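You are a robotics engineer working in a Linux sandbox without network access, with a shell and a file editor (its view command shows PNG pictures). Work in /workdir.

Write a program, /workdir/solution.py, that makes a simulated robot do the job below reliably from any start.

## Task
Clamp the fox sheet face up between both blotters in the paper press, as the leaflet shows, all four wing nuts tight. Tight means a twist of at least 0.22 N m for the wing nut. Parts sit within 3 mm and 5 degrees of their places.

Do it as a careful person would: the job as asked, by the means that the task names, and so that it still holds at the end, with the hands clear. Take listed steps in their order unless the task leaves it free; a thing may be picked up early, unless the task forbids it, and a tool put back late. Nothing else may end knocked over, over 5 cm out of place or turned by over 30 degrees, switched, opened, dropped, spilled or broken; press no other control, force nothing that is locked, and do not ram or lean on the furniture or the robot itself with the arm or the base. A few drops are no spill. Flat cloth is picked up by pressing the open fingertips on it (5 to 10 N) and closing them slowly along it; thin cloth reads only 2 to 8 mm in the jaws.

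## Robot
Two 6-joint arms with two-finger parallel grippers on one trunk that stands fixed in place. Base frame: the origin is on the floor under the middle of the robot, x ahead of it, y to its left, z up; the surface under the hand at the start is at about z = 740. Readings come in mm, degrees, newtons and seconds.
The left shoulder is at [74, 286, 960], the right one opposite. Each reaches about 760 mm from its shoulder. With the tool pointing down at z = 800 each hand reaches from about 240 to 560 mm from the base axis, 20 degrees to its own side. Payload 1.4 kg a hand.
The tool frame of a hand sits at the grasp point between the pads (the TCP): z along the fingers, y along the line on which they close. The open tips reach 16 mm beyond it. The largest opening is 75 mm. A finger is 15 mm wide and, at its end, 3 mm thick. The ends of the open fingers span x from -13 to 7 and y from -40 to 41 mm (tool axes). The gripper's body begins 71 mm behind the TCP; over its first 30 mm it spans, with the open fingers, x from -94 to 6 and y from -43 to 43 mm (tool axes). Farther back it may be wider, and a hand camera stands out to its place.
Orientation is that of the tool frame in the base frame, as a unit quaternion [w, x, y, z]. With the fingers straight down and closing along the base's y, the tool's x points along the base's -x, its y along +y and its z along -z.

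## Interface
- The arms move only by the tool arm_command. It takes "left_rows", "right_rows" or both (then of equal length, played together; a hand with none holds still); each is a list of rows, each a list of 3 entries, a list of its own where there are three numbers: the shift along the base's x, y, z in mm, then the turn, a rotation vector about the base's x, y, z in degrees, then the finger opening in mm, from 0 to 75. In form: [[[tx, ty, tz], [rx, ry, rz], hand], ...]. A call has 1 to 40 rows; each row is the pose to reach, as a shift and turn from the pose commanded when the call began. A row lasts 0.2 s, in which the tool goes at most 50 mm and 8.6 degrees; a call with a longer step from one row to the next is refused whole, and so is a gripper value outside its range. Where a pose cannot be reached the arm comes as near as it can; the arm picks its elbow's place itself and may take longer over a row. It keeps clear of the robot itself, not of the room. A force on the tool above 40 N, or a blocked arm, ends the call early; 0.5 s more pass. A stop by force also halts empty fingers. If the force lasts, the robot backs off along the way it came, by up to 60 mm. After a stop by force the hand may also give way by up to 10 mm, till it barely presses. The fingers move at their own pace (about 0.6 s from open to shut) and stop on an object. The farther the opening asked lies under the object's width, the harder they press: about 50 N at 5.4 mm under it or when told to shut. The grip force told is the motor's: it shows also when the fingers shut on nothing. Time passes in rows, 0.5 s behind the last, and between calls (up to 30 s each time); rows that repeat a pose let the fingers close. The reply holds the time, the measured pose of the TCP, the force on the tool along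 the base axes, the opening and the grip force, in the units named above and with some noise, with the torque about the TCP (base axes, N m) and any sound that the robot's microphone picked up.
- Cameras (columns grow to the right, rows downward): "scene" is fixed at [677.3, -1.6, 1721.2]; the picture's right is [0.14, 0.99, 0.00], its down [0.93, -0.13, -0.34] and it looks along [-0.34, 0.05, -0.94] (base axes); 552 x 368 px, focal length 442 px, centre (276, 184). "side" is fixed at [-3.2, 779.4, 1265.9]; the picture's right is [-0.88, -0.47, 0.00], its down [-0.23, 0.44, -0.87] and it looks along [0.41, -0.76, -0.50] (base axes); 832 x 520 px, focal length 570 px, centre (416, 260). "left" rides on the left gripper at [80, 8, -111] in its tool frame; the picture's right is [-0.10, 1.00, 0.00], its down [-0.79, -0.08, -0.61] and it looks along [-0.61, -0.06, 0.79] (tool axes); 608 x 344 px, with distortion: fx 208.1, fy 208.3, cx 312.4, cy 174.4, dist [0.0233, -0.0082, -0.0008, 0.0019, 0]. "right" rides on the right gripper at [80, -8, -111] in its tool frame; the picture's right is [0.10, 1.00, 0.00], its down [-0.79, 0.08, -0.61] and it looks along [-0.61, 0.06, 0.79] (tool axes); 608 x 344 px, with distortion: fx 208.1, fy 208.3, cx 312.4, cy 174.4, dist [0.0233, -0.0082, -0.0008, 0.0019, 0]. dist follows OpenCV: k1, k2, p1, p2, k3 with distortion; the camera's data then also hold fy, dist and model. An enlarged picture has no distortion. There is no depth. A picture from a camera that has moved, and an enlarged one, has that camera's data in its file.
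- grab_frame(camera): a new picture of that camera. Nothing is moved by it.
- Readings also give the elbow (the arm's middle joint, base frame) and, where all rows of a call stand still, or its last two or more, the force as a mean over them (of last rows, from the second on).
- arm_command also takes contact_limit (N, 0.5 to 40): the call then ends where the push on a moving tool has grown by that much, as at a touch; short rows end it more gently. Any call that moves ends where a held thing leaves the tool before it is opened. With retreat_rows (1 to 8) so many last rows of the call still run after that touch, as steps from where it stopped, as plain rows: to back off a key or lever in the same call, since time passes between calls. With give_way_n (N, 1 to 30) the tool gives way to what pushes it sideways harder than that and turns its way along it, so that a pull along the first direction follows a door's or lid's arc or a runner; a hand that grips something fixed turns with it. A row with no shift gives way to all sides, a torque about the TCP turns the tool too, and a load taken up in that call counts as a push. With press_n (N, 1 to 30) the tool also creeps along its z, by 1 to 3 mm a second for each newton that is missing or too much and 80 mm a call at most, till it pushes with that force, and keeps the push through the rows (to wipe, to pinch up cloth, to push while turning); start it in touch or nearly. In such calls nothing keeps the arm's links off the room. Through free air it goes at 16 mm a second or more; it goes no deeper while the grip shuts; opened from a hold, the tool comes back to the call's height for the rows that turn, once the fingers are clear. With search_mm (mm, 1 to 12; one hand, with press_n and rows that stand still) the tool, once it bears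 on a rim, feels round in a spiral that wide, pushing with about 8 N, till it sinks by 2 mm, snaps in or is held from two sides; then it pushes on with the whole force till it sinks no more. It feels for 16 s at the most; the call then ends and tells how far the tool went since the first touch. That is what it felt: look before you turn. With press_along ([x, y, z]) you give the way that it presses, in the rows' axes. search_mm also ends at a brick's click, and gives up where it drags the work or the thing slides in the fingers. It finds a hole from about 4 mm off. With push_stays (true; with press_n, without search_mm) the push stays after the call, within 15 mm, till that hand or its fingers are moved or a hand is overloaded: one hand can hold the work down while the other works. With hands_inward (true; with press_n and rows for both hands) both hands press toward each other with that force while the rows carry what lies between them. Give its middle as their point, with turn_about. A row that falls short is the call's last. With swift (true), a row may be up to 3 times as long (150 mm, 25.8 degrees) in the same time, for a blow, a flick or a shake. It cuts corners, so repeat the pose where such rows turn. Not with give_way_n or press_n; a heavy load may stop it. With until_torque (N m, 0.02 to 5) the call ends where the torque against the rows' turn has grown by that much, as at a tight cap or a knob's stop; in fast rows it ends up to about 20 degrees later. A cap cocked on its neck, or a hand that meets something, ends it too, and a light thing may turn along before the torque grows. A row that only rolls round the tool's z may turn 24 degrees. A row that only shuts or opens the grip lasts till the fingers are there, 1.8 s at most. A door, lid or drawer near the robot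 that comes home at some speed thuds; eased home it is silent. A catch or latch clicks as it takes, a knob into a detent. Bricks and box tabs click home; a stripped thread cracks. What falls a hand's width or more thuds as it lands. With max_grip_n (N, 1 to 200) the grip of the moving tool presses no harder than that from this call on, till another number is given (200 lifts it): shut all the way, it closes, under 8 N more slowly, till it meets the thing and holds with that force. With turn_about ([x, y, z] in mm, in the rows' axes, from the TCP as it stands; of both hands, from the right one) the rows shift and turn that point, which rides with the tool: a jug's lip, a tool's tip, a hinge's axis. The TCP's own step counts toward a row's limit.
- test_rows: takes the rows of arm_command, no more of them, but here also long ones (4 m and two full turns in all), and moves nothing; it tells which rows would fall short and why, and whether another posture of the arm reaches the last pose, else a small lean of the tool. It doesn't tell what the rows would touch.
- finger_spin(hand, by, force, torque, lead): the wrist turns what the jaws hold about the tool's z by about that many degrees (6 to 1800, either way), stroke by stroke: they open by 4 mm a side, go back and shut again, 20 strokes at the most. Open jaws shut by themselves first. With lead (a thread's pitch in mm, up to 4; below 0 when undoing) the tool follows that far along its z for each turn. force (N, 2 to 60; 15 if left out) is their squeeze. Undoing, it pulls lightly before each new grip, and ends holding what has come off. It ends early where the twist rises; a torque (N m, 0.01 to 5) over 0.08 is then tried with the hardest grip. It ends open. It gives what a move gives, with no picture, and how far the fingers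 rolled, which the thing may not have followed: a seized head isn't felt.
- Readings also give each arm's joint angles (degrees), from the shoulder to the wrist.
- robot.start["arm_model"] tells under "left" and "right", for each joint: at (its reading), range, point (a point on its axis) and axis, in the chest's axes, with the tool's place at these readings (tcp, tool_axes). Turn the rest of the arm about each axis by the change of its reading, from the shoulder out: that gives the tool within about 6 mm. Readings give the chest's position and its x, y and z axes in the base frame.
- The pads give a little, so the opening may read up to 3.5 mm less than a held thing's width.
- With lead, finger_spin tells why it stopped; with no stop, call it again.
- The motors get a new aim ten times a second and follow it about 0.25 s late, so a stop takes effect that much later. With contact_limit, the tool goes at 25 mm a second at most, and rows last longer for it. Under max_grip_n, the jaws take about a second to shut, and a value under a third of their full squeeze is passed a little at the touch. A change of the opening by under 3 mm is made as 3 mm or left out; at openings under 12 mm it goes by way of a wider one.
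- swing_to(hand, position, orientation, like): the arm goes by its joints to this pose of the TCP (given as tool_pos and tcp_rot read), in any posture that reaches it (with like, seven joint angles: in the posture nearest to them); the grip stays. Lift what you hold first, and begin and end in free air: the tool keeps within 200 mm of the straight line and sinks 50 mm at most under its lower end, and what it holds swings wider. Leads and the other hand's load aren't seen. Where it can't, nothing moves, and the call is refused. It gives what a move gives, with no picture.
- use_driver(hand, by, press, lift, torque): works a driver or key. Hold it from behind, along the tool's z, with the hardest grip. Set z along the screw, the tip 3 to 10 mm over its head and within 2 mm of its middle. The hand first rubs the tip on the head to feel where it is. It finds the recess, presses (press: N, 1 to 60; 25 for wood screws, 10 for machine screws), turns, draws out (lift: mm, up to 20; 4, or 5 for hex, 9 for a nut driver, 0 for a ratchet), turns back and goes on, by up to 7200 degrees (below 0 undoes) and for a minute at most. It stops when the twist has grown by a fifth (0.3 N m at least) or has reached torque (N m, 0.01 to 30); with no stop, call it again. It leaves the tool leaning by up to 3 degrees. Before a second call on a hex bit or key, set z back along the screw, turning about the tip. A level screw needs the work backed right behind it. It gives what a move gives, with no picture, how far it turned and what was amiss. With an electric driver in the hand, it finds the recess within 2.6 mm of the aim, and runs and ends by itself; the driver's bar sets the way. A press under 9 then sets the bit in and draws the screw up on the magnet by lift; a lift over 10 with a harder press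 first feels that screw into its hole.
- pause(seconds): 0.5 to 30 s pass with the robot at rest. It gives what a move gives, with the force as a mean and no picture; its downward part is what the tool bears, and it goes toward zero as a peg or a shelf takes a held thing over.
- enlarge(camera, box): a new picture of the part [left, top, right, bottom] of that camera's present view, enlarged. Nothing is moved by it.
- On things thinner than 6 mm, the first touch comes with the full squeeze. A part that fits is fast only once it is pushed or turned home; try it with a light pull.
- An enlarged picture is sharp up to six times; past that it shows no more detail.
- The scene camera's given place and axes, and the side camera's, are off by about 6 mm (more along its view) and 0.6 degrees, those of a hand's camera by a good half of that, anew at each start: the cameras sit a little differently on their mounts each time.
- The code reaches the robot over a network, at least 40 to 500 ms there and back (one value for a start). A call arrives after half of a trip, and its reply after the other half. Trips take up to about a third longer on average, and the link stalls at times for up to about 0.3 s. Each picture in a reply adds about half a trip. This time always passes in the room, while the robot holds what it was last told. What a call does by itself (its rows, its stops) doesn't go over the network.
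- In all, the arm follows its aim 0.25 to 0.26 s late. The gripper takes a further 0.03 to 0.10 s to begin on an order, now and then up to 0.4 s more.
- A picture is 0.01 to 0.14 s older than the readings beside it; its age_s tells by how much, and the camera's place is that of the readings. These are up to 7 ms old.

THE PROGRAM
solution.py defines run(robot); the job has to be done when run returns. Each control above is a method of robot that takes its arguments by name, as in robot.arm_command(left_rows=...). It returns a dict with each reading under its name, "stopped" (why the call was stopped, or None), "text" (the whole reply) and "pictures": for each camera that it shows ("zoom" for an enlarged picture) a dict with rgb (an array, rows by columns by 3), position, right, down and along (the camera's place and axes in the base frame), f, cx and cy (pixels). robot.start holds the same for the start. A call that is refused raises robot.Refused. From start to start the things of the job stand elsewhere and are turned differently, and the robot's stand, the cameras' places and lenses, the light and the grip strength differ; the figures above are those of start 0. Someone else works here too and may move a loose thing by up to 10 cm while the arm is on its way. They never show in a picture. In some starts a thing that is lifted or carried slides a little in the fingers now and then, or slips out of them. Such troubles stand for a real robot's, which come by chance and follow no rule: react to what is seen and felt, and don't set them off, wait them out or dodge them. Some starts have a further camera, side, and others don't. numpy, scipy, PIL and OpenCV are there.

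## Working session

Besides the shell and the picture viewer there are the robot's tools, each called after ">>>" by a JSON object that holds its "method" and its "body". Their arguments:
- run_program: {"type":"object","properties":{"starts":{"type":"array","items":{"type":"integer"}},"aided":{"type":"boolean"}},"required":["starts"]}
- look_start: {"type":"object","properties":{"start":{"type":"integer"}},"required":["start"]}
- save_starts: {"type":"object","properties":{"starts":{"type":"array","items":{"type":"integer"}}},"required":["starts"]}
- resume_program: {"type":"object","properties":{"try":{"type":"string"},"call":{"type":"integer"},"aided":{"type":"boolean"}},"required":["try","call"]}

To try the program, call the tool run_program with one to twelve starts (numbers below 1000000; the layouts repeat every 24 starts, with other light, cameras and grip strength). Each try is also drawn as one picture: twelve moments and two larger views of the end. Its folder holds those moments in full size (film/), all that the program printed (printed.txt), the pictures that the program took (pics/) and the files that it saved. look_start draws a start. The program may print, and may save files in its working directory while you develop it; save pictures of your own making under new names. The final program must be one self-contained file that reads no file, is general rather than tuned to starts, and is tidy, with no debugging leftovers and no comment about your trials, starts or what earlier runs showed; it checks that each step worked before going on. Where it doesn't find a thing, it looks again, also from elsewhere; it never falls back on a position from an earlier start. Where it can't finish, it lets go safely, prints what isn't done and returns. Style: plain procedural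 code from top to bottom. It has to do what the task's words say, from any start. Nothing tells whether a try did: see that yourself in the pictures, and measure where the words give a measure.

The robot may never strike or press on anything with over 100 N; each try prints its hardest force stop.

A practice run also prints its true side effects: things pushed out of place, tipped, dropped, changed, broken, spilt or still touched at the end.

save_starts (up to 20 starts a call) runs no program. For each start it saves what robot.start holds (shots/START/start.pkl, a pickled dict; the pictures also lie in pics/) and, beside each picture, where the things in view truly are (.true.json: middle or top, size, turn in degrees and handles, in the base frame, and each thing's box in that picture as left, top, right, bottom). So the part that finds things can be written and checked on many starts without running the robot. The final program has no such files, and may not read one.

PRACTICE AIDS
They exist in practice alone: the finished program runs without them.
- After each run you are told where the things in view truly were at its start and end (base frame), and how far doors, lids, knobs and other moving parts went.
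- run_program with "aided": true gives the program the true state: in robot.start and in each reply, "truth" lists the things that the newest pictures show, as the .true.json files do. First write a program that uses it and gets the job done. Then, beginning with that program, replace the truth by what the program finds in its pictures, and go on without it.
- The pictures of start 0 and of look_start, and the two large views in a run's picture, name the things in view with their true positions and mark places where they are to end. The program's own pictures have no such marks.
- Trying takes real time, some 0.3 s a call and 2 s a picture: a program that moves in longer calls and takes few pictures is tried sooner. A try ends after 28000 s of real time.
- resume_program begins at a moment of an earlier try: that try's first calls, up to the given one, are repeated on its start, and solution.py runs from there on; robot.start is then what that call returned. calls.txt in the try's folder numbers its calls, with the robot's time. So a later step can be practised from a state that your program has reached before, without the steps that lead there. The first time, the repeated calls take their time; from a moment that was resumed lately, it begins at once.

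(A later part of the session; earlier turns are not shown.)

View /workdir/pics/m.png

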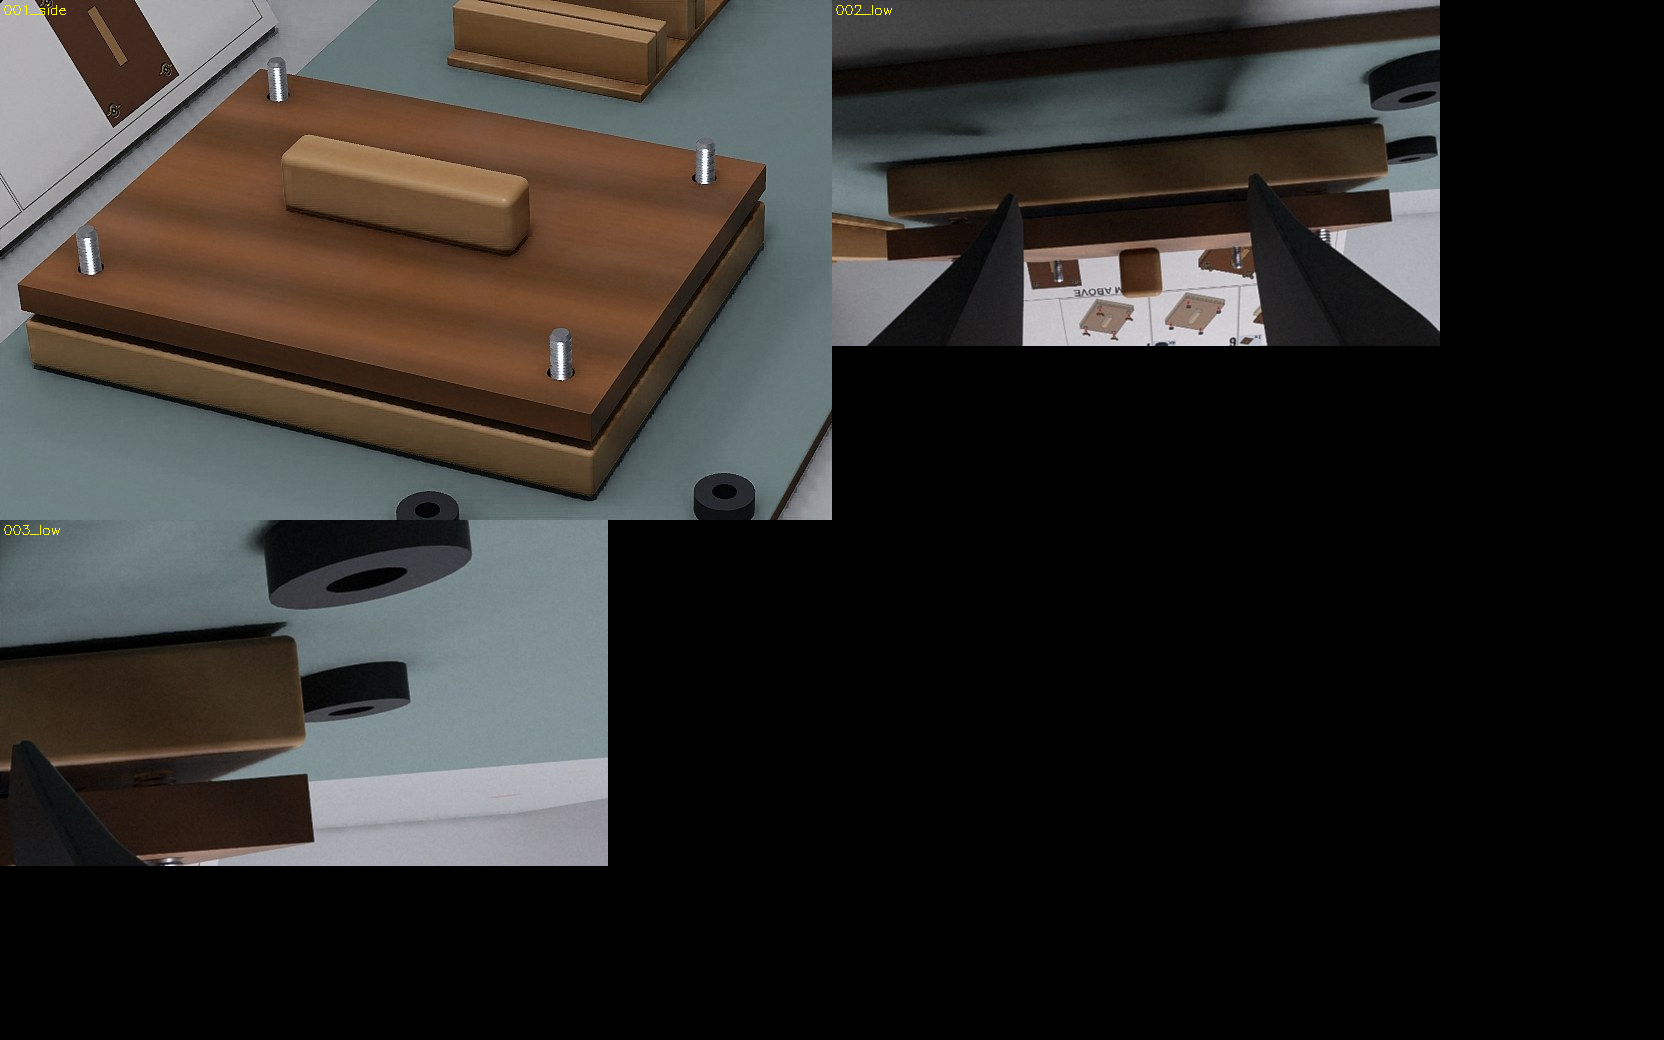

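```bash
cd /workdir && ls && wc -l src/*.py && cat build.py && cat src/a_geom.py src/b_arm.py
```

```text
ana1.py
ana2.py
ana3.py
ana4.py
build.py
cal1.pkl
cal1.py
cal2.py
col.py
exp1.py
exp2.py
exp3.py
exp4.py
exp5.py
exp6.py
fing.py
fing2.py
lg.sh
lg2.sh
lib.py
map1.py
meas.py
meas2.py
meas3.py
mm.py
mont.py
off.py
old
pics
runs
shots
solution.py
src
start0
t1.py
t2.py
t3.py
t4.py
t5.py
t_cand.py
tab.py
  123 src/a_geom.py
  349 src/b_arm.py
  161 src/c_vis.py
  207 src/d_shapes.py
   90 src/dev.py
  234 src/e_survey.py
   73 src/f_cal.py
  118 src/g_grip.py
  233 src/h_sheets.py
  146 src/i_plate.py
 1734 total
import sys,glob,re
# usage: build.py [final | experiment file]
mode=sys.argv[1] if len(sys.argv)>1 else 'dev'
parts=sorted(glob.glob('/workdir/src/[a-z]_*.py'))
s=''.join(open(p).read() for p in parts)
if mode=='final':
    s=''.join(l for l in s.splitlines(True) if not l.rstrip().endswith('# DEV')).rstrip()+'\n'
else:
    s+=open('/workdir/src/dev.py').read()
    open('/workdir/lib.py','w').write(s)
    if mode!='dev': s+=open(mode).read()
open('/workdir/solution.py','w').write(s)
compile(s,'solution.py','exec')
"""Loads the paper press: blotter, fox sheet, blotter, plate, washers, wing nuts.

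Lengths are in mm and angles in degrees. A pose is a 4 x 4 matrix. The fixed camera finds
the parts; each arm is calibrated against the outline on the press base, and its hand
camera guides every grasp and every insertion.
"""
import itertools
from types import SimpleNamespace

import cv2
import numpy as np
from scipy.optimize import least_squares
from scipy.spatial.transform import Rotation

X, Y, Z = np.eye(3)
FLIP = np.diag([-1.0, 1.0, -1.0])

# Heights; the board's top is taken as the datum and the arms are calibrated to it.
TABLE_Z, BOARD_Z, BASE_Z = 740.0, 748.0, 770.5

# Half sizes and other dimensions of the parts.
BOARD = (160.0, 395.0)
PRESS = (118.0, 95.0)
OUTLINE = (85.7, 64.9)
STUDS = np.array([[98.0, 75, 0], [-98, 75, 0], [-98, -75, 0], [98, -75, 0]])
STUD_HEIGHT = 34.5
PLATE_THICK = 12.0
HANDLE, HANDLE_TOP = (50.0, 11.0), 38.0

job = SimpleNamespace()


class Trouble(Exception):
    """A step did not work."""


# ---------------------------------------------------------------- geometry

def rot(axis, degrees):
    return cv2.Rodrigues(np.radians(degrees) * np.asarray(axis, float))[0]


def turn_of(R):
    return Rotation.from_matrix(R).as_rotvec(degrees=True)


def unit(v):
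    v = np.asarray(v, float)
    return v / (np.linalg.norm(v, axis=-1, keepdims=True) + 1e-12)


def pose(R, p):
    T = np.eye(4)
    T[:3, :3], T[:3, 3] = R, p
    return T


def flat(x, y, z, yaw=0.0):
    return pose(rot(Z, yaw), [x, y, z])


def inv(T):
    return pose(T[:3, :3].T, -T[:3, :3].T @ T[:3, 3])


def apply(T, P):
    return np.asarray(P, float) @ T[:3, :3].T + T[:3, 3]


def shifted(T, d):
    return pose(T[:3, :3], T[:3, 3] + d)


def twisted(T, d):
    """T shifted by d[:3] and turned about its own origin by the rotation vector d[3:]."""
    return pose(rot(d[3:], 1) @ T[:3, :3], T[:3, 3] + d[:3])


def turned(T, point, axis, degrees):
    R = rot(axis, degrees)
    return pose(R @ T[:3, :3], point + R @ (T[:3, 3] - point))


def between(A, B):
    """The twist that takes pose A to pose B."""
    return np.r_[B[:3, 3] - A[:3, 3], turn_of(B[:3, :3] @ A[:3, :3].T)]


def heading(v):
    return np.degrees(np.arctan2(v[1], v[0]))


def wrap(degrees, period=360):
    return (degrees + period / 2) % period - period / 2


def tilt_of(T):
    return np.degrees(np.arccos(np.clip(T[2, 2], -1, 1)))


def levelled(T, z):
    return flat(T[0, 3], T[1, 3], z, heading(T[:3, 0]))


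def pointing_down(yaw=0.0, lean=0.0):
    """Fingers down, the camera behind them as seen along yaw, the tips leaning ahead."""
    return rot(Z, yaw) @ rot(Y, -lean) @ FLIP


def ramp(x, low, high):
    return np.clip((x - low) / (high - low), 0, 1)


def box_distance(T, half, P):
    d = np.abs(apply(inv(T), P)) - half
    return np.linalg.norm(np.maximum(d, 0), axis=-1) + np.minimum(d.max(-1), 0)


def box_points(half, step):
    axes = [np.linspace(-h, h, int(2 * h / step) + 2) if h > 1.5 else [0.0] for h in half]
    return np.array(list(itertools.product(*axes)))


# ---------------------------------------------------------------- arm model

JOINT_RANGE = np.array([[-148, 148], [-88, 118], [-88, 85], [-178, -2], [-88, 88], [-118, 118.0]])
UPPER_ARM, FOREARM, WRIST, HAND = 264.0, np.array([245.0, 0, 60]), 74.0, np.array([44.0, 0, 166.3])
FRICTION_BAND = np.array([0.19, 0.7, 0.45, 0.35, 0.34, 0.34])
GEAR_PLAY = 0.15
SOFTNESS = np.array([0.9, 0.9, 0.8, 2.3, 2.5, 2.5])
# Spread of the arm's errors: joint zeros, sag, place of the arm, mount of its camera.
ERROR_SPREAD = np.array([1, 1, 2, 3, 3, 2, 0.01, 0.1, 0.3, 0.5, 0.4, 0.01,
                         15, 15, 15, 4, 4, 4, 0.4, 0.4, 0.4])


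def chain(arm, q):
    """Points on the joint axes, the axes and the tool pose for joint angles q."""
    R1 = rot(Z, q[0])
    R2, R3, R4 = (R1 @ rot(Y, pitch) for pitch in np.cumsum(q[1:4]))
    R5 = R4 @ rot(X, q[4])
    R6 = R5 @ rot(Z, q[5]) @ FLIP
    steps = [arm.root, R1 @ [20, 0, 0], R2[:, 2] * UPPER_ARM, R3 @ FOREARM, -R4[:, 2] * WRIST, 0 * Z]
    points = np.cumsum(steps, axis=0)
    axes = np.array([Z, R1[:, 1], R1[:, 1], R1[:, 1], R4[:, 0], R5[:, 2]])
    return points, axes, pose(R6, points[5] + R6 @ HAND)


def forward(arm, q):
    return chain(arm, q)[2]


def inverse(arm, T):
    """Joint angles for a tool pose, and how many mm the arm is short of full stretch."""
    wrist = T[:3, 3] - T[:3, :3] @ HAND - arm.root
    pan = heading(wrist)
    M = rot(Z, -pan) @ T[:3, :3] @ FLIP
    pitch, side, roll = np.degrees([np.arctan2(M[0, 2], M[2, 2]), np.arcsin(np.clip(-M[1, 2], -1, 1)),
                                    np.arctan2(M[1, 0], M[1, 1])])
    v = rot(Z, -pan) @ wrist - [20, 0, 0] + rot(Y, pitch)[:, 2] * WRIST
    span, fore = np.hypot(v[0], v[2]), np.linalg.norm(FOREARM)
    bend = np.arccos(np.clip((span ** 2 - UPPER_ARM ** 2 - fore ** 2) / (2 * UPPER_ARM * fore), -1, 1))
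    lift = np.degrees(np.arctan2(v[0], v[2]) - np.arctan2(fore * np.sin(bend), UPPER_ARM + fore * np.cos(bend)))
    elbow = np.degrees(bend - np.arctan2(FOREARM[0], FOREARM[2]))
    return np.array([pan, lift, elbow, pitch - lift - elbow, side, roll]), UPPER_ARM + fore - span


def gravity_torques(arm, q):
    points, axes, T = chain(arm, q)
    masses = [(1, 1.4, points[1:3].mean(0)), (2, 1.0, points[2:4].mean(0)), (4, 0.9, points[4]),
              (5, 0.7, points[4] + 85 * T[:3, 2])]
    torques = np.zeros(6)
    for joint, kg, centre in masses:
        torques[:joint + 1] += (np.cross(centre - points, -0.00981 * kg * Z) * axes).sum(1)[:joint + 1]
    return torques - [0, 7, 4, 0, 0, 0]


def load_torques(arm, q):
    if not arm.weight:
        return np.zeros(6)
    points, axes, T = chain(arm, q)
    return (np.cross(T[:3, 3] - points, -0.001 * arm.weight * Z) * axes).sum(1)


def joint_errors(arm, q):
    return arm.errors[:6] + arm.errors[6:12] * (gravity_torques(arm, q) + load_torques(arm, q))


def true_pose(arm, q, play=0.0):
    return shifted(forward(arm, q + joint_errors(arm, q) + play * np.eye(6)[0]), arm.errors[12:15])


def joints_for(arm, T):
    """Joint readings that truly put the tool at T, and the room left to the arm's limits."""
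    q, spare = inverse(arm, shifted(T, -arm.errors[12:15]))
    q = q - joint_errors(arm, q - arm.errors[:6])
    room = np.minimum(q - JOINT_RANGE[:, 0], JOINT_RANGE[:, 1] - q).min() - 1.5
    return q, min(room, spare - 3, (q[2] + 64) / 2)


def tool_pose(arm):
    return true_pose(arm, arm.q, arm.play)


def camera_mount(arm):
    return twisted(arm.mount, arm.errors[15:])


def read_pose(reading, name):
    w, x, y, z = reading[name + "_tcp_rot"]
    return pose(Rotation.from_quat([x, y, z, w]).as_matrix(), reading[name + "_tool_pos"])


def make_arm(name):
    start = job.robot.start
    first_axis = start["arm_model"][name]["point"][0]
    T = read_pose(start, name)
    arm = SimpleNamespace(name=name, side=1 if name == "left" else -1, command=T, errors=np.zeros(21),
                          root=np.add(start["chest position"], [first_axis[0], first_axis[1], 0]),
                          mount=inv(T) @ camera_pose(start["pictures"][name]), play=0.0,
                          opening=75.0, held=None, hold=None, load=None, weight=0.0, sag=np.zeros(6), adrift=False)
    arm.q = inverse(arm, T)[0]
    return arm


def note(reply):
    """Takes over the readings of a reply."""
    for arm in job.arms:
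        if arm.name + "_tool_pos" in reply:
            q = inverse(arm, read_pose(reply, arm.name))[0]
            arm.play = np.clip(arm.play - (q[0] - arm.q[0]), -GEAR_PLAY, GEAR_PLAY)
            arm.q = q
            arm.gap = reply[arm.name + "_finger_gap"]
            arm.force = np.array(reply.get(arm.name + "_mean force", reply[arm.name + "_wrist_force"]))
            arm.torque = np.array(reply[arm.name + "_wrist_torque"])
    return reply


# ---------------------------------------------------------------- clearance

def hand_balls(opening):
    """Balls (x, y, z, radius) that fill the hand, in tool axes."""
    finger = [(4, 1.5, 14, 2), (-3, 1.5, 14, 2), (3, 2.5, 5, 3), (-11, 2.5, 4, 3), (2, 3.5, -6, 4),
              (-19, 3.5, -6, 4), (0, 6, -20, 6), (-16, 6, -20, 6), (-32, 5, -20, 6), (-4, 10, -38, 10),
              (-26, 10, -38, 10), (-48, 9, -40, 9), (-6, 16, -57, 12), (-34, 16, -57, 12),
              (-62, 16, -57, 12), (-86, 16, -57, 11)]
    balls = [(x, s * (y + opening / 2), z, r) for x, y, z, r in finger for s in (1, -1)]
    balls += [(x, y, -78, 12) for x in (-5, -32, -60, -86) for y in (-32, 0, 32)]
    balls += [(-44, 0, z, 31) for z in (-105, -135)] + [(-44, 0, -170, 40), (-84, 0, -100, 16)]
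    balls += [(x, 0, -124, 10) for x in (10, 35, 60)] + [(87, 0, -121, 20)]
    return np.array(balls, float)


def tool_balls(T, opening, load=None):
    balls = hand_balls(opening)
    if load is not None:
        balls = np.vstack([balls, load])
    return np.c_[apply(T, balls[:, :3]), balls[:, 3]]


def arm_balls(arm, q, opening, load=None):
    points, axes, T = chain(arm, q + arm.errors[:6])
    links = [points[2] + f * (points[3] - points[2]) for f in (0, 0.25, 0.5, 0.75, 1)]
    links += [points[4] + 45 * axes[4], points[1:3].mean(0)]
    balls = np.vstack([np.c_[links, np.full(len(links), 42.0)], tool_balls(T, opening, load)])
    return balls + np.r_[arm.errors[12:15], 0]


def clearances(balls, skip=()):
    """For each thing of the room, the least distance to it from the balls."""
    return np.array([(box_distance(T, half, balls[..., :3]) - balls[..., 3]).min(-1)
                     for name, (T, half) in obstacles().items() if not name.startswith(tuple(skip))])


def clearance(balls, skip=()):
    return clearances(balls, skip).min()


def arms_apart(arm, balls):
    other = job.arms[arm is job.arms[0]]
    theirs = arm_balls(other, other.q, other.opening, other.load)[::2]
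    ours = balls.reshape(-1, 4)[::3]
    return (np.linalg.norm(ours[:, None, :3] - theirs[:, :3], axis=2) - ours[:, 3:] - theirs[:, 3]).min()


def posture_ok(arm, T, opening, margin, skip=(), load=None):
    q, room = joints_for(arm, T)
    return room > 0 and clearance(arm_balls(arm, q, opening, load), skip) > margin


def leg_clear(arm, qa, qb, margin):
    """Whether the joints can go straight from qa to qb; less room is asked to things close to the ends."""
    for degrees in (12, 1.5):
        steps = int(np.abs((qb - qa) * [1.5, 1.5, 1.2, 1, 1, 0.6]).max() / degrees) + 2
        balls = np.array([arm_balls(arm, q, arm.opening, arm.load) for q in np.linspace(qa, qb, steps)])
        room = clearances(balls)
        if (room.min(1) < np.minimum(margin, room[:, [0, -1]].min(1) - 1)).any() or arms_apart(arm, balls) < 25:
            return False
    return True


def plan(arm, goal, margin=22):
    """Joint waypoints from the present posture to the goal that keep clear of the room."""
    def raised(q, height, back):
        T = true_pose(arm, q)
        inward = unit((arm.root - T[:3, 3]) * [1, 1, 0])
        high = joints_for(arm, shifted(T, height * Z + back * inward))[0]
        return np.clip(high, JOINT_RANGE[:, 0] + [4, 4, 26, 4, 4, 4], JOINT_RANGE[:, 1] - 4)

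    lifts = [(0, 0), (35, 0), (80, 10), (140, 30), (210, 60)]
    pairs = sorted(itertools.product(lifts, lifts), key=lambda p: p[0][0] + p[1][0])
    routes = [[raised(arm.q, *a)] * (a[0] > 0) + [raised(goal, *b)] * (b[0] > 0) for a, b in pairs]
    for a, b in pairs:
        first, last = raised(arm.q, *a), raised(goal, *b)
        for folded in ([5, -5, -85], [-10, 0, -75]):
            middle = (first + last) / 2
            middle[1:4] = folded
            routes.append([first, middle, last])
    known = {}
    ends = clearances(np.array([arm_balls(arm, q, arm.opening, arm.load) for q in (arm.q, goal)]))
    for route in routes:
        points = [arm.q] + route + [goal]
        room = clearances(np.array([arm_balls(arm, q, arm.opening, arm.load) for q in points]))
        if (room.min(1) < np.minimum(margin, ends.min(1) - 1)).any():
            continue
        for qa, qb in zip(points, points[1:]):
            key = (qa.tobytes(), qb.tobytes())
            if key not in known:
                known[key] = leg_clear(arm, qa, qb, margin)
            if not known[key]:
                break
        else:
            return points[1:]
    if margin > 8:
        return plan(arm, goal, margin / 2)
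    raise Trouble("no clear way for the %s arm" % arm.name)


# ---------------------------------------------------------------- motion

def send(arm, commands, opening=None, **options):
    """Plays commanded tool poses as rows and returns the last reply."""
    if opening is not None:
        arm.opening = float(np.clip(opening, 0, 75))
    for first in range(0, len(commands), 40):
        part = commands[first:first + 40]
        steps = [between(arm.command, T) for T in part]
        rows = [[d[:3].tolist(), d[3:].tolist(), arm.opening] for d in steps]
        reply = note(job.robot.arm_command(**{arm.name + "_rows": rows}, **options))
        record(arm, [arm.command] + part, options)  # DEV
        arm.command = part[-1]
        if reply["stopped"]:
            arm.command, arm.adrift = forward(arm, arm.q), True
            break
    return reply


def joint_rows(arm, waypoints, speed, start=None):
    """Commanded poses along joint waypoints at up to speed mm a row, eased at both ends."""
    points = [inverse(arm, arm.command)[0] if start is None else start] + list(waypoints)
    fine = [points[0]]
    for qa, qb in zip(points, points[1:]):
        count = int(np.abs(qb - qa).max() / 2) + 1
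        fine += [qa + (qb - qa) * (i + 1) / count for i in range(count)]
    poses = [forward(arm, q) for q in fine]
    steps = np.array([between(A, B) for A, B in zip(poses, poses[1:])])
    cost = np.maximum(np.linalg.norm(steps[:, :3], axis=1) / speed,
                      np.linalg.norm(steps[:, 3:], axis=1) / min(8.0, speed / 3))
    along = np.r_[0, np.cumsum(cost + 1e-9)]
    count = int(along[-1]) + 1
    pace = np.r_[0.5, np.ones(count - 1), 0.5] if count > 2 else np.ones(count)
    marks = np.cumsum(pace) / pace.sum() * along[-1]
    return [forward(arm, np.array([np.interp(m, along, joint) for joint in np.transpose(fine)])) for m in marks]


def against_friction(arm, goal, start):
    """The joint command that ends at the goal readings although the joints drag."""
    command = goal + arm.sag + FRICTION_BAND * np.clip((goal - start) / 0.12, -1, 1) - SOFTNESS * load_torques(arm, goal)
    return np.clip(command, JOINT_RANGE[:, 0] + 0.3, JOINT_RANGE[:, 1] - 0.3)


def goal_joints(arm, T):
    q, room = joints_for(arm, T)
    if room < -1.4:
        raise Trouble("out of the %s arm's reach" % arm.name)
    q[0] -= np.clip(arm.play - 3 * (q[0] - arm.play - arm.q[0]), -GEAR_PLAY, GEAR_PLAY)
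    return q


def checked(reply):
    if reply["stopped"]:
        raise Trouble("the arm was stopped: " + reply["stopped"])
    return reply


def regain(arm):
    """After a stopped call the commanded pose is not known exactly; this sets it anew, in free air."""
    if arm.adrift:
        T = forward(arm, arm.q)
        x, y, z, w = Rotation.from_matrix(T[:3, :3]).as_quat()
        note(job.robot.swing_to(hand=arm.name, position=T[:3, 3].tolist(), orientation=[w, x, y, z]))
        arm.command, arm.adrift = T, False


def travel_joints(arm, goal, speed=46):
    """Goes to a posture in free air by a clear way, slowing down at its corners."""
    regain(arm)
    route, rows = plan(arm, goal), []
    route = [against_friction(arm, end, start) for start, end in zip([arm.q] + route, route)]
    for start, end in zip([None] + route, route):
        rows += joint_rows(arm, [end], speed, start)
    return checked(send(arm, rows))


def travel(arm, T, opening=None, speed=46):
    """Takes the tool to a pose in free air, with the other arm folded away."""
    if opening is not None and abs(opening - arm.opening) > 2:
        arm.opening = opening
    park(job.arms[arm is job.arms[0]])
    return travel_joints(arm, goal_joints(arm, T), speed)


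def glide_route(arm, poses):
    """Joint commands that take the tool along straight lines through the poses."""
    route, here, q = [], tool_pose(arm), arm.q
    for T in poses:
        d = between(here, T)
        count = int(max(np.linalg.norm(d[:3]) / 8, np.linalg.norm(d[3:]) / 4)) + 1
        for i in range(count):
            goal = goal_joints(arm, twisted(here, d * (i + 1) / count))
            route.append(against_friction(arm, goal, q))
            q = goal
        here = T
    return route


def glide(arm, *poses, opening=None, speed=20, **options):
    return send(arm, joint_rows(arm, glide_route(arm, poses), speed), opening, **options)


def settle(arm, T, within=0.8, tries=6):
    """Corrects the command until the readings put the tool at T; the wrist takes up the last bit."""
    for _ in range(tries):
        off = between(tool_pose(arm), T)
        aside, close = np.hypot(*off[:2]), abs(off[2]) < 1 + within and np.linalg.norm(off[3:]) < 1.4
        if close and aside < within:
            return
        goal = goal_joints(arm, T)
        if close and aside < 3:
            points, axes, here = chain(arm, arm.q + arm.errors[:6])
            levers = np.radians(np.cross(axes, here[:3, 3] - points))[3:5, :2]
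            goal = arm.q + np.r_[0, 0, 0, np.linalg.solve(levers @ levers.T + 0.3 * np.eye(2), levers @ off[:2]), 0]
        moving = np.abs(goal - arm.q) > 0.05
        command = np.where(moving, against_friction(arm, goal, arm.q), inverse(arm, arm.command)[0])
        checked(send(arm, joint_rows(arm, [command], 20)))
        limit = 0.4 + arm.weight / 3
        arm.sag = np.clip(arm.sag + 0.3 * (goal - arm.q) * moving, -limit, limit)
    log("settle gave up", between(tool_pose(arm), T))  # DEV


def fingers(arm, opening, force=200):
    """Opens or shuts the fingers and returns the gap."""
    send(arm, [arm.command], opening, max_grip_n=force)
    return arm.gap


def park(arm):
    """Folds the arm away to its own side, out of the fixed camera's view of the board."""
    goal = np.array([85 * arm.side, -5, 5, -20, 0, 0.0])
    if np.abs(goal - arm.q).max() > 5:
        travel_joints(arm, goal)
```

```bash
cd /workdir && cat src/c_vis.py src/d_shapes.py
```

```text
# ---------------------------------------------------------------- pictures

def camera_pose(picture):
    axes = np.c_[picture["right"], picture["down"], picture["along"]]
    return pose(Rotation.from_matrix(axes).as_matrix(), picture["position"])


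def make_view(picture, T):
    return SimpleNamespace(image=picture["rgb"].astype("f4"), T=T, f=picture["f"],
                           centre=np.array([picture["cx"], picture["cy"]]), screens=[])


def project(view, P):
    Q = (np.asarray(P, float) - view.T[:3, 3]) @ view.T[:3, :3]
    return Q[..., :2] / np.maximum(Q[..., 2:], 1) * view.f + view.centre


def back_project(view, pixels, z):
    """Where the rays through the pixels meet the level z."""
    xy = (np.asarray(pixels, float) - view.centre) / view.f
    rays = np.concatenate([xy, np.ones_like(xy[..., :1])], -1) @ view.T[:3, :3].T
    return view.T[:3, 3] + rays * (z - view.T[2, 3]) / rays[..., 2:]


def sample(image, pixels):
    grid = (pixels.reshape(len(pixels), -1, 2) - 0.5).astype("f4")
    values = cv2.remap(image, grid, None, cv2.INTER_LINEAR, borderMode=cv2.BORDER_REPLICATE)
    return values.reshape(pixels.shape[:-1] + image.shape[2:])


def enlarged(camera, T, points, pad):
    """An enlarged picture, from a camera at pose T, that holds the points and pad mm round them."""
    whole = make_view(job.robot.start["pictures"][camera], T)
    size = np.array(whole.image.shape[1::-1], float)
    points = np.reshape(points, (-1, 3))
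    pixels = project(whole, points)
    border = pad * whole.f / max(60, apply(inv(T), points)[:, 2].mean())
    low, high = np.clip(pixels.min(0) - border, 0, size), np.clip(pixels.max(0) + border, 0, size)
    half = size / 2 * np.clip(((high - low) / size).max(), 1 / 6, 0.97)
    middle = np.clip((low + high) / 2, half, size - half)
    box = [int(round(v)) for v in np.r_[middle - half, middle + half]]
    return make_view(job.robot.enlarge(camera=camera, box=box)["pictures"]["zoom"], T)


def finger_bodies(arm):
    rim = np.array([[7, 0, 17], [-6, 0, 17], [7, 4, 17], [-6, 4, 17], [7, 17, -30], [7, 0, -30],
                    [-48, 0, -30], [-48, 8, -30]]) + arm.gap / 2 * Y
    return [apply(tool_pose(arm), rim * [1, side, 1]) for side in (1, -1)]


def arm_bodies(arm, q):
    """Convex bodies round the gripper, its camera and the forearm."""
    T, joints = true_pose(arm, q), chain(arm, q + arm.errors[:6])[0] + arm.errors[12:15]
    return [apply(T, block((52, 45), -200, -30) - 45 * X), apply(T, block((55, 20), -142, -100) + 55 * X),
            (joints[2:5, None] + 36 * np.vstack([np.eye(3), -np.eye(3)])).reshape(-1, 3)]


def scene_view(points, pad):
    view = enlarged("scene", job.scene_pose, points, pad)
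    for arm in job.arms:
        view.screens += finger_bodies(arm) + arm_bodies(arm, arm.q)
    return view


def hand_view(arm, points, pad):
    view = enlarged(arm.name, tool_pose(arm) @ camera_mount(arm), points, pad)
    view.screens = finger_bodies(arm)
    return view


def in_sight(view, P, border=3):
    pixels = project(view, P)
    return ((pixels > border) & (pixels < np.array(view.image.shape[1::-1]) - border)).all(-1)


# ---------------------------------------------------------------- colours

def tints(colour):
    """Logarithms of red over green, blue over green, and green."""
    logs = np.log(colour + 4)
    return logs[..., 0] - logs[..., 1], logs[..., 2] - logs[..., 1], logs[..., 1]


def woody(colour):
    red, blue, _ = tints(colour)
    return ramp(red - blue, 0.10, 0.22) * ramp(red, 0.0, 0.06)


def brassy(colour):
    red, blue, _ = tints(colour)
    return ramp(-blue, 0.12, 0.35) * ramp(-blue - 1.5 * red, -0.05, 0.12)


def bluish(colour):
    red, blue, _ = tints(colour)
    return ramp(blue - red, 0.2, 0.32) * ramp(blue, 0.04, 0.1)


def greenness(colour):
    red, blue, _ = tints(colour)
    return -red - blue / 2


def darkness(colour):
    return (5.5 - tints(colour)[2]) * (1 - woody(colour) / 4)


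def contrast(a, b):
    return np.abs(a - b).sum(-1) / (a + b + 20).sum(-1)


# An edge rule rates the colours just inside, on and just outside a supposed edge.

def dark_line(inside, on, outside):
    sides = np.minimum(inside[..., 1], outside[..., 1])
    return np.clip((sides - on[..., 1]) / (sides + 10), 0, 1) * np.maximum(woody(inside), woody(outside))


def any_edge(inside, on, outside):
    return contrast(inside, outside)


def dark_inside(inside, on, outside):
    return np.maximum((outside - inside).sum(-1), 0) / (inside + outside + 20).sum(-1)


def green_inside(inside, on, outside):
    return contrast(inside, outside) * ramp(greenness(inside) - greenness(outside), 0, 0.08) * (1 - woody(outside))


def bluer(a, b):
    (red, blue, _), (other_red, other_blue, _) = tints(a), tints(b)
    return ramp(blue - red - other_blue + other_red, 0.05, 0.18) * ramp(blue - red, 0, 0.12)


def blue_inside(inside, on, outside):
    return contrast(inside, outside) * np.maximum(bluish(inside), bluer(inside, outside))


def blue_outside(inside, on, outside):
    return contrast(inside, outside) * bluer(outside, inside)


def shaded_outside(inside, on, outside):
    (red, blue, green), (other_red, other_blue, other_green) = tints(inside), tints(outside)
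    step = green - np.minimum(other_green, tints(on)[2])
    return step * (1 - ramp(np.abs(blue - red - other_blue + other_red), 0.08, 0.16))


def wood_inside(inside, on, outside):
    return contrast(inside, outside) * woody(inside)


def wood_outside(inside, on, outside):
    return contrast(inside, outside) * woody(outside)


def brass_inside(inside, on, outside):
    return contrast(inside, outside) * np.maximum(brassy(inside) - 0.7 * brassy(outside), 0)


# ---------------------------------------------------------------- shapes

def corners(half, z=0.0):
    a, b = half[:2]
    return np.array([[a, b, z], [-a, b, z], [-a, -b, z], [a, -b, z]], float)


def along_sides(points, count, closed=True):
    """Points on the sides of a polygon and the directions of these sides."""
    starts, ends = (points, np.roll(points, -1, 0)) if closed else (points[:-1], points[1:])
    share = ((np.arange(count) + 0.5) / count)[:, None]
    P = starts[:, None] + (ends - starts)[:, None] * share
    return P.reshape(-1, 3), np.repeat(unit(ends - starts), count, 0)


def circle(centre, radius, count):
    angles = np.arange(count) * 2 * np.pi / count
    outward = np.c_[np.cos(angles), np.sin(angles), 0 * angles]
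    return centre + radius * outward, np.cross(Z, outward)


def cylinder(radius, low, high):
    return np.vstack([circle(z * Z, radius, 32)[0] for z in (low, high)])


def block(half, low, high):
    return np.vstack([corners(half, low), corners(half, high)])


def picture_plane(eye, P, middle):
    """P as seen from the eye, in mm across the line of sight to the middle; anticlockwise stays so."""
    back = unit(eye - middle)
    across = unit(np.cross([0.6, 0.8, 0] if abs(back[2]) > 0.7 else Z, back))
    Q = (P - eye) @ np.c_[across, np.cross(back, across), back]
    return Q[:, :2] * np.linalg.norm(eye - middle) / np.maximum(-Q[:, 2:], 1)


def rim_of(points):
    return cv2.convexHull(points.astype("f4"), returnPoints=False)[:, 0]


def uncovered(eye, P, parts, margin):
    """Which of the points lie outside the outlines of the convex parts."""
    free, spots = np.ones(len(P), bool), picture_plane(eye, P, P.mean(0))
    for part in parts:
        rim = picture_plane(eye, part, P.mean(0))
        rim = rim[rim_of(rim)]
        side = unit(np.roll(rim, -1, 0) - rim)
        free &= ((spots[:, None] - rim) * np.c_[side[:, 1], -side[:, 0]]).sum(2).max(1) > margin
    return free


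def silhouette(eye, parts, step):
    """Points and directions on the outline of a body made of convex parts."""
    points, directions = [], []
    for i, part in enumerate(parts):
        rim = part[rim_of(picture_plane(eye, part, part.mean(0)))]
        sides = np.roll(rim, -1, 0) - rim
        ends = np.cumsum(np.linalg.norm(sides, axis=1))
        marks = np.arange(step / 2, ends[-1], step)
        side = np.searchsorted(ends, marks)
        D = unit(sides[side])
        P = rim[side] + sides[side] - D * (ends[side] - marks)[:, None]
        free = uncovered(eye, P, parts[:i] + parts[i + 1:], step / 3)
        points.append(P[free])
        directions.append(D[free])
    return np.vstack(points), np.vstack(directions)


def make_kind(body, likeness, rule, step, marks=()):
    """A kind of part: convex pieces, the look of its outline, and edges marked on its top."""
    points = np.vstack(body)
    return SimpleNamespace(body=body, likeness=likeness, rule=rule, step=step, marks=marks,
                           middle=(points.max(0) + points.min(0)) / 2, half=np.ptp(points, axis=0) / 2)


WING = np.array([[x, y, z] for y in (-1.9, 1.9) for x, z in
                 ((5.9, 2.3), (13.2, 4.4), (20, 12.6), (17.9, 20.6), (11.6, 20.4), (6.1, 10.1))])
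NUT = make_kind([cylinder(8, 0, 10.4), WING, WING * [-1, 1, 1]], brassy, brass_inside, 1.2,
                [circle(10.4 * Z, 4.4, 20) + (dark_inside,)])
WASHER = make_kind([cylinder(11, -4, 4)], darkness, dark_inside, 1.5, [circle(4 * Z, 4.4, 20) + (any_edge,)])
PLATE = make_kind([block(PRESS, 0, PLATE_THICK), block(HANDLE, PLATE_THICK, HANDLE_TOP)], woody, any_edge, 8,
                  [circle(stud + PLATE_THICK * Z, 5, 12) + (dark_inside,) for stud in STUDS])
BASE = make_kind([block(PRESS, -17, 0)], woody, None, 8, [along_sides(corners(OUTLINE), 30) + (dark_line,)])
BLOTTER = make_kind([block((83, 62), -1, 1)], bluish, blue_inside, 5)
FOX = make_kind([block((74, 52.5), -0.3, 0.3)], None, any_edge, 5)


def edges_of(kind, eye):
    """The edges (points, directions, rule) that a part shows to an eye given in its own axes."""
    edges = [silhouette(eye, kind.body, kind.step) + (kind.rule,)] if kind.rule else []
    for P, D, rule in kind.marks:
        if unit(eye - P[0])[2] > 0.3:
            free = uncovered(eye, P, kind.body[1:], kind.step / 3)
            edges.append((P[free], D[free], rule))
    return edges


# ---------------------------------------------------------------- fitting shapes to pictures

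def outward(view, T, P, D):
    """The pixels of the points P, which run anticlockwise along D as seen, and their outward normals."""
    pixels = project(view, apply(T, P))
    tangent = unit(project(view, apply(T, P + 0.1 * D)) - pixels)
    return pixels, np.c_[-tangent[:, 1], tangent[:, 0]]


def find_edges(view, T, P, D, rule, span):
    """Seeks edges up to span pixels across the projected points: their places, normals and strengths."""
    pixels, normal = outward(view, T, P, D)
    steps = np.arange(-int(2 * span) - 5, int(2 * span) + 6) / 2
    spots = (pixels[:, None, None] + steps[:, None, None] * normal[:, None, None]
             + np.array([[-1.5], [0], [1.5]]) * (normal[:, ::-1] * [1, -1])[:, None, None])
    profile = sample(view.image, spots).mean(2)
    score, steps = rule(profile[:, :-8], profile[:, 4:-4], profile[:, 8:]), steps[4:-4]
    peaks = score[:, 1:-1] * (score[:, 1:-1] >= np.maximum(score[:, :-2], score[:, 2:]))
    best, each = np.argmax(peaks * (1 - 0.6 * (steps[1:-1] / span) ** 2), 1), np.arange(len(P))
    a, b, c = (score[each, best + i] for i in range(3))
    offset = steps[best + 1] + 0.25 * np.clip((a - c) / (a - 2 * b + c - 1e-9), -1, 1)
    if rule is not dark_line:
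        across = profile[each[:, None], best[:, None] + np.arange(11)]
        change = across[:, -1:] - across[:, :1]
        mix = ((across - across[:, :1]) * change).sum(2) / ((change ** 2).sum(2) + 1)
        offset = steps[best + 1] + (5.5 - np.clip(mix, 0, 1).sum(1)) / 2
    return pixels + offset[:, None] * normal, normal, ramp(peaks[each, best], 0.025, 0.1)


def fit(view, T, shape, spread, spans, prior=None):
    """Moves the pose T until the shape's edges lie on those in the view.

    The shape is a kind of part or a list of edges; spread tells how far the pose may leave
    the prior. Returns the pose and the share of the visible edge points that were found.
    """
    prior, stiffness = T if prior is None else prior, 1 / np.square(spread)
    for span in spans:
        seen, total = [], 0
        for P, D, rule in shape if isinstance(shape, list) else edges_of(shape, apply(inv(T), view.T[:3, 3])):
            total += len(P)
            if len(P):
                shown = in_sight(view, apply(T, P)) & uncovered(view.T[:3, 3], apply(T, P), view.screens, 0.5)
                if shown.any():
                    seen.append((P[shown],) + find_edges(view, T, P[shown], D[shown], rule, span))
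        if not seen:
            return T, 0.0
        P, spots, normal, strength = (np.concatenate(column) for column in zip(*seen))

        def misses(U):
            return ((project(view, apply(U, P)) - spots) * normal).sum(1)

        for step in range(6):
            miss = misses(T)
            J = np.array([misses(twisted(T, 0.01 * e)) - miss for e in np.eye(6)]).T / 0.01
            scale = max(0.8, 0.7 * span * 0.6 ** step)
            weight = strength / (1 + (miss / scale) ** 2) ** 2 / max(1, scale) ** 2
            T = twisted(T, -np.linalg.solve(J.T @ (J * weight[:, None]) + np.diag(stiffness),
                                            J.T @ (weight * miss) + between(prior, T) * stiffness))
    slack = max(1.5, 0.25 * pixels_per_mm(view, T))
    job.last_fit = view, spots, strength, strength * (np.abs(misses(T)) < slack)  # DEV
    return T, float(np.sum(strength * (np.abs(misses(T)) < slack)) / max(len(P), 0.4 * total))


def pixels_per_mm(view, T):
    return view.f / max(50, apply(inv(view.T), T[:3, 3])[2])


def best_overlaps(view, kind, guesses, reach):
    """The guesses, each moved level by up to reach mm to where it covers the most likeness; best first."""
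    scale = pixels_per_mm(view, guesses[0])
    step = max(1.0, reach * scale / 15)
    shifts = np.stack(np.meshgrid(*[np.arange(-15, 16) * step] * 2), -1).reshape(-1, 1, 2)
    likeness = cv2.GaussianBlur(kind.likeness(view.image).astype("f4"), (0, 0), 0.6 * step)
    depth, rated = max(1.3 * step, kind.step * scale * 0.7), []
    for T in guesses:
        pixels, normal = outward(view, T, *silhouette(apply(inv(T), view.T[:3, 3]), kind.body, 2 * kind.step))
        inner, outer = (sample(likeness, pixels + side * depth * normal + shifts) for side in (-1, 1))
        score = np.clip(inner - outer, -0.4, 0.4).mean(1)
        spot = project(view, T[:3, 3]) + shifts[score.argmax(), 0]
        rated.append((score.max(), pose(T[:3, :3], back_project(view, spot, T[2, 3]))))
    return [T for score, T in sorted(rated, key=lambda r: -r[0])]


def best_fit(view, kind, guesses, reach, spread, enough=0.85):
    """The best of the fits that begin at the guesses and seek edges up to reach mm away."""
    first = max(4, min(22, reach * pixels_per_mm(view, guesses[0])))
    spans = [first, 0.6 * first + 1, 0.3 * first + 1.5, 3, 2]
    best = (guesses[0], -1.0)
    for T in guesses:
        best = max(best, fit(view, T, kind, spread, spans), key=lambda result: result[1])
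        if best[1] > enough:
            break
    fit(view, best[0], kind, spread, [2])  # DEV
    return best


def locate(view, kind, guesses, reach, spread, tries=3):
    """The pose of a part that lies within reach mm of one of the guesses, and how well it fits."""
    return best_fit(view, kind, best_overlaps(view, kind, guesses, reach)[:tries], 1 + reach / 6, spread)


def nudged(T):
    return [T @ flat(x, y, 0) for x, y in ((0, 0), (4, 0), (-4, 0), (0, 4), (0, -4))]


def swivelled(T, angles):
    return [pose(rot(Z, a) @ T[:3, :3], T[:3, 3]) for a in angles]
```

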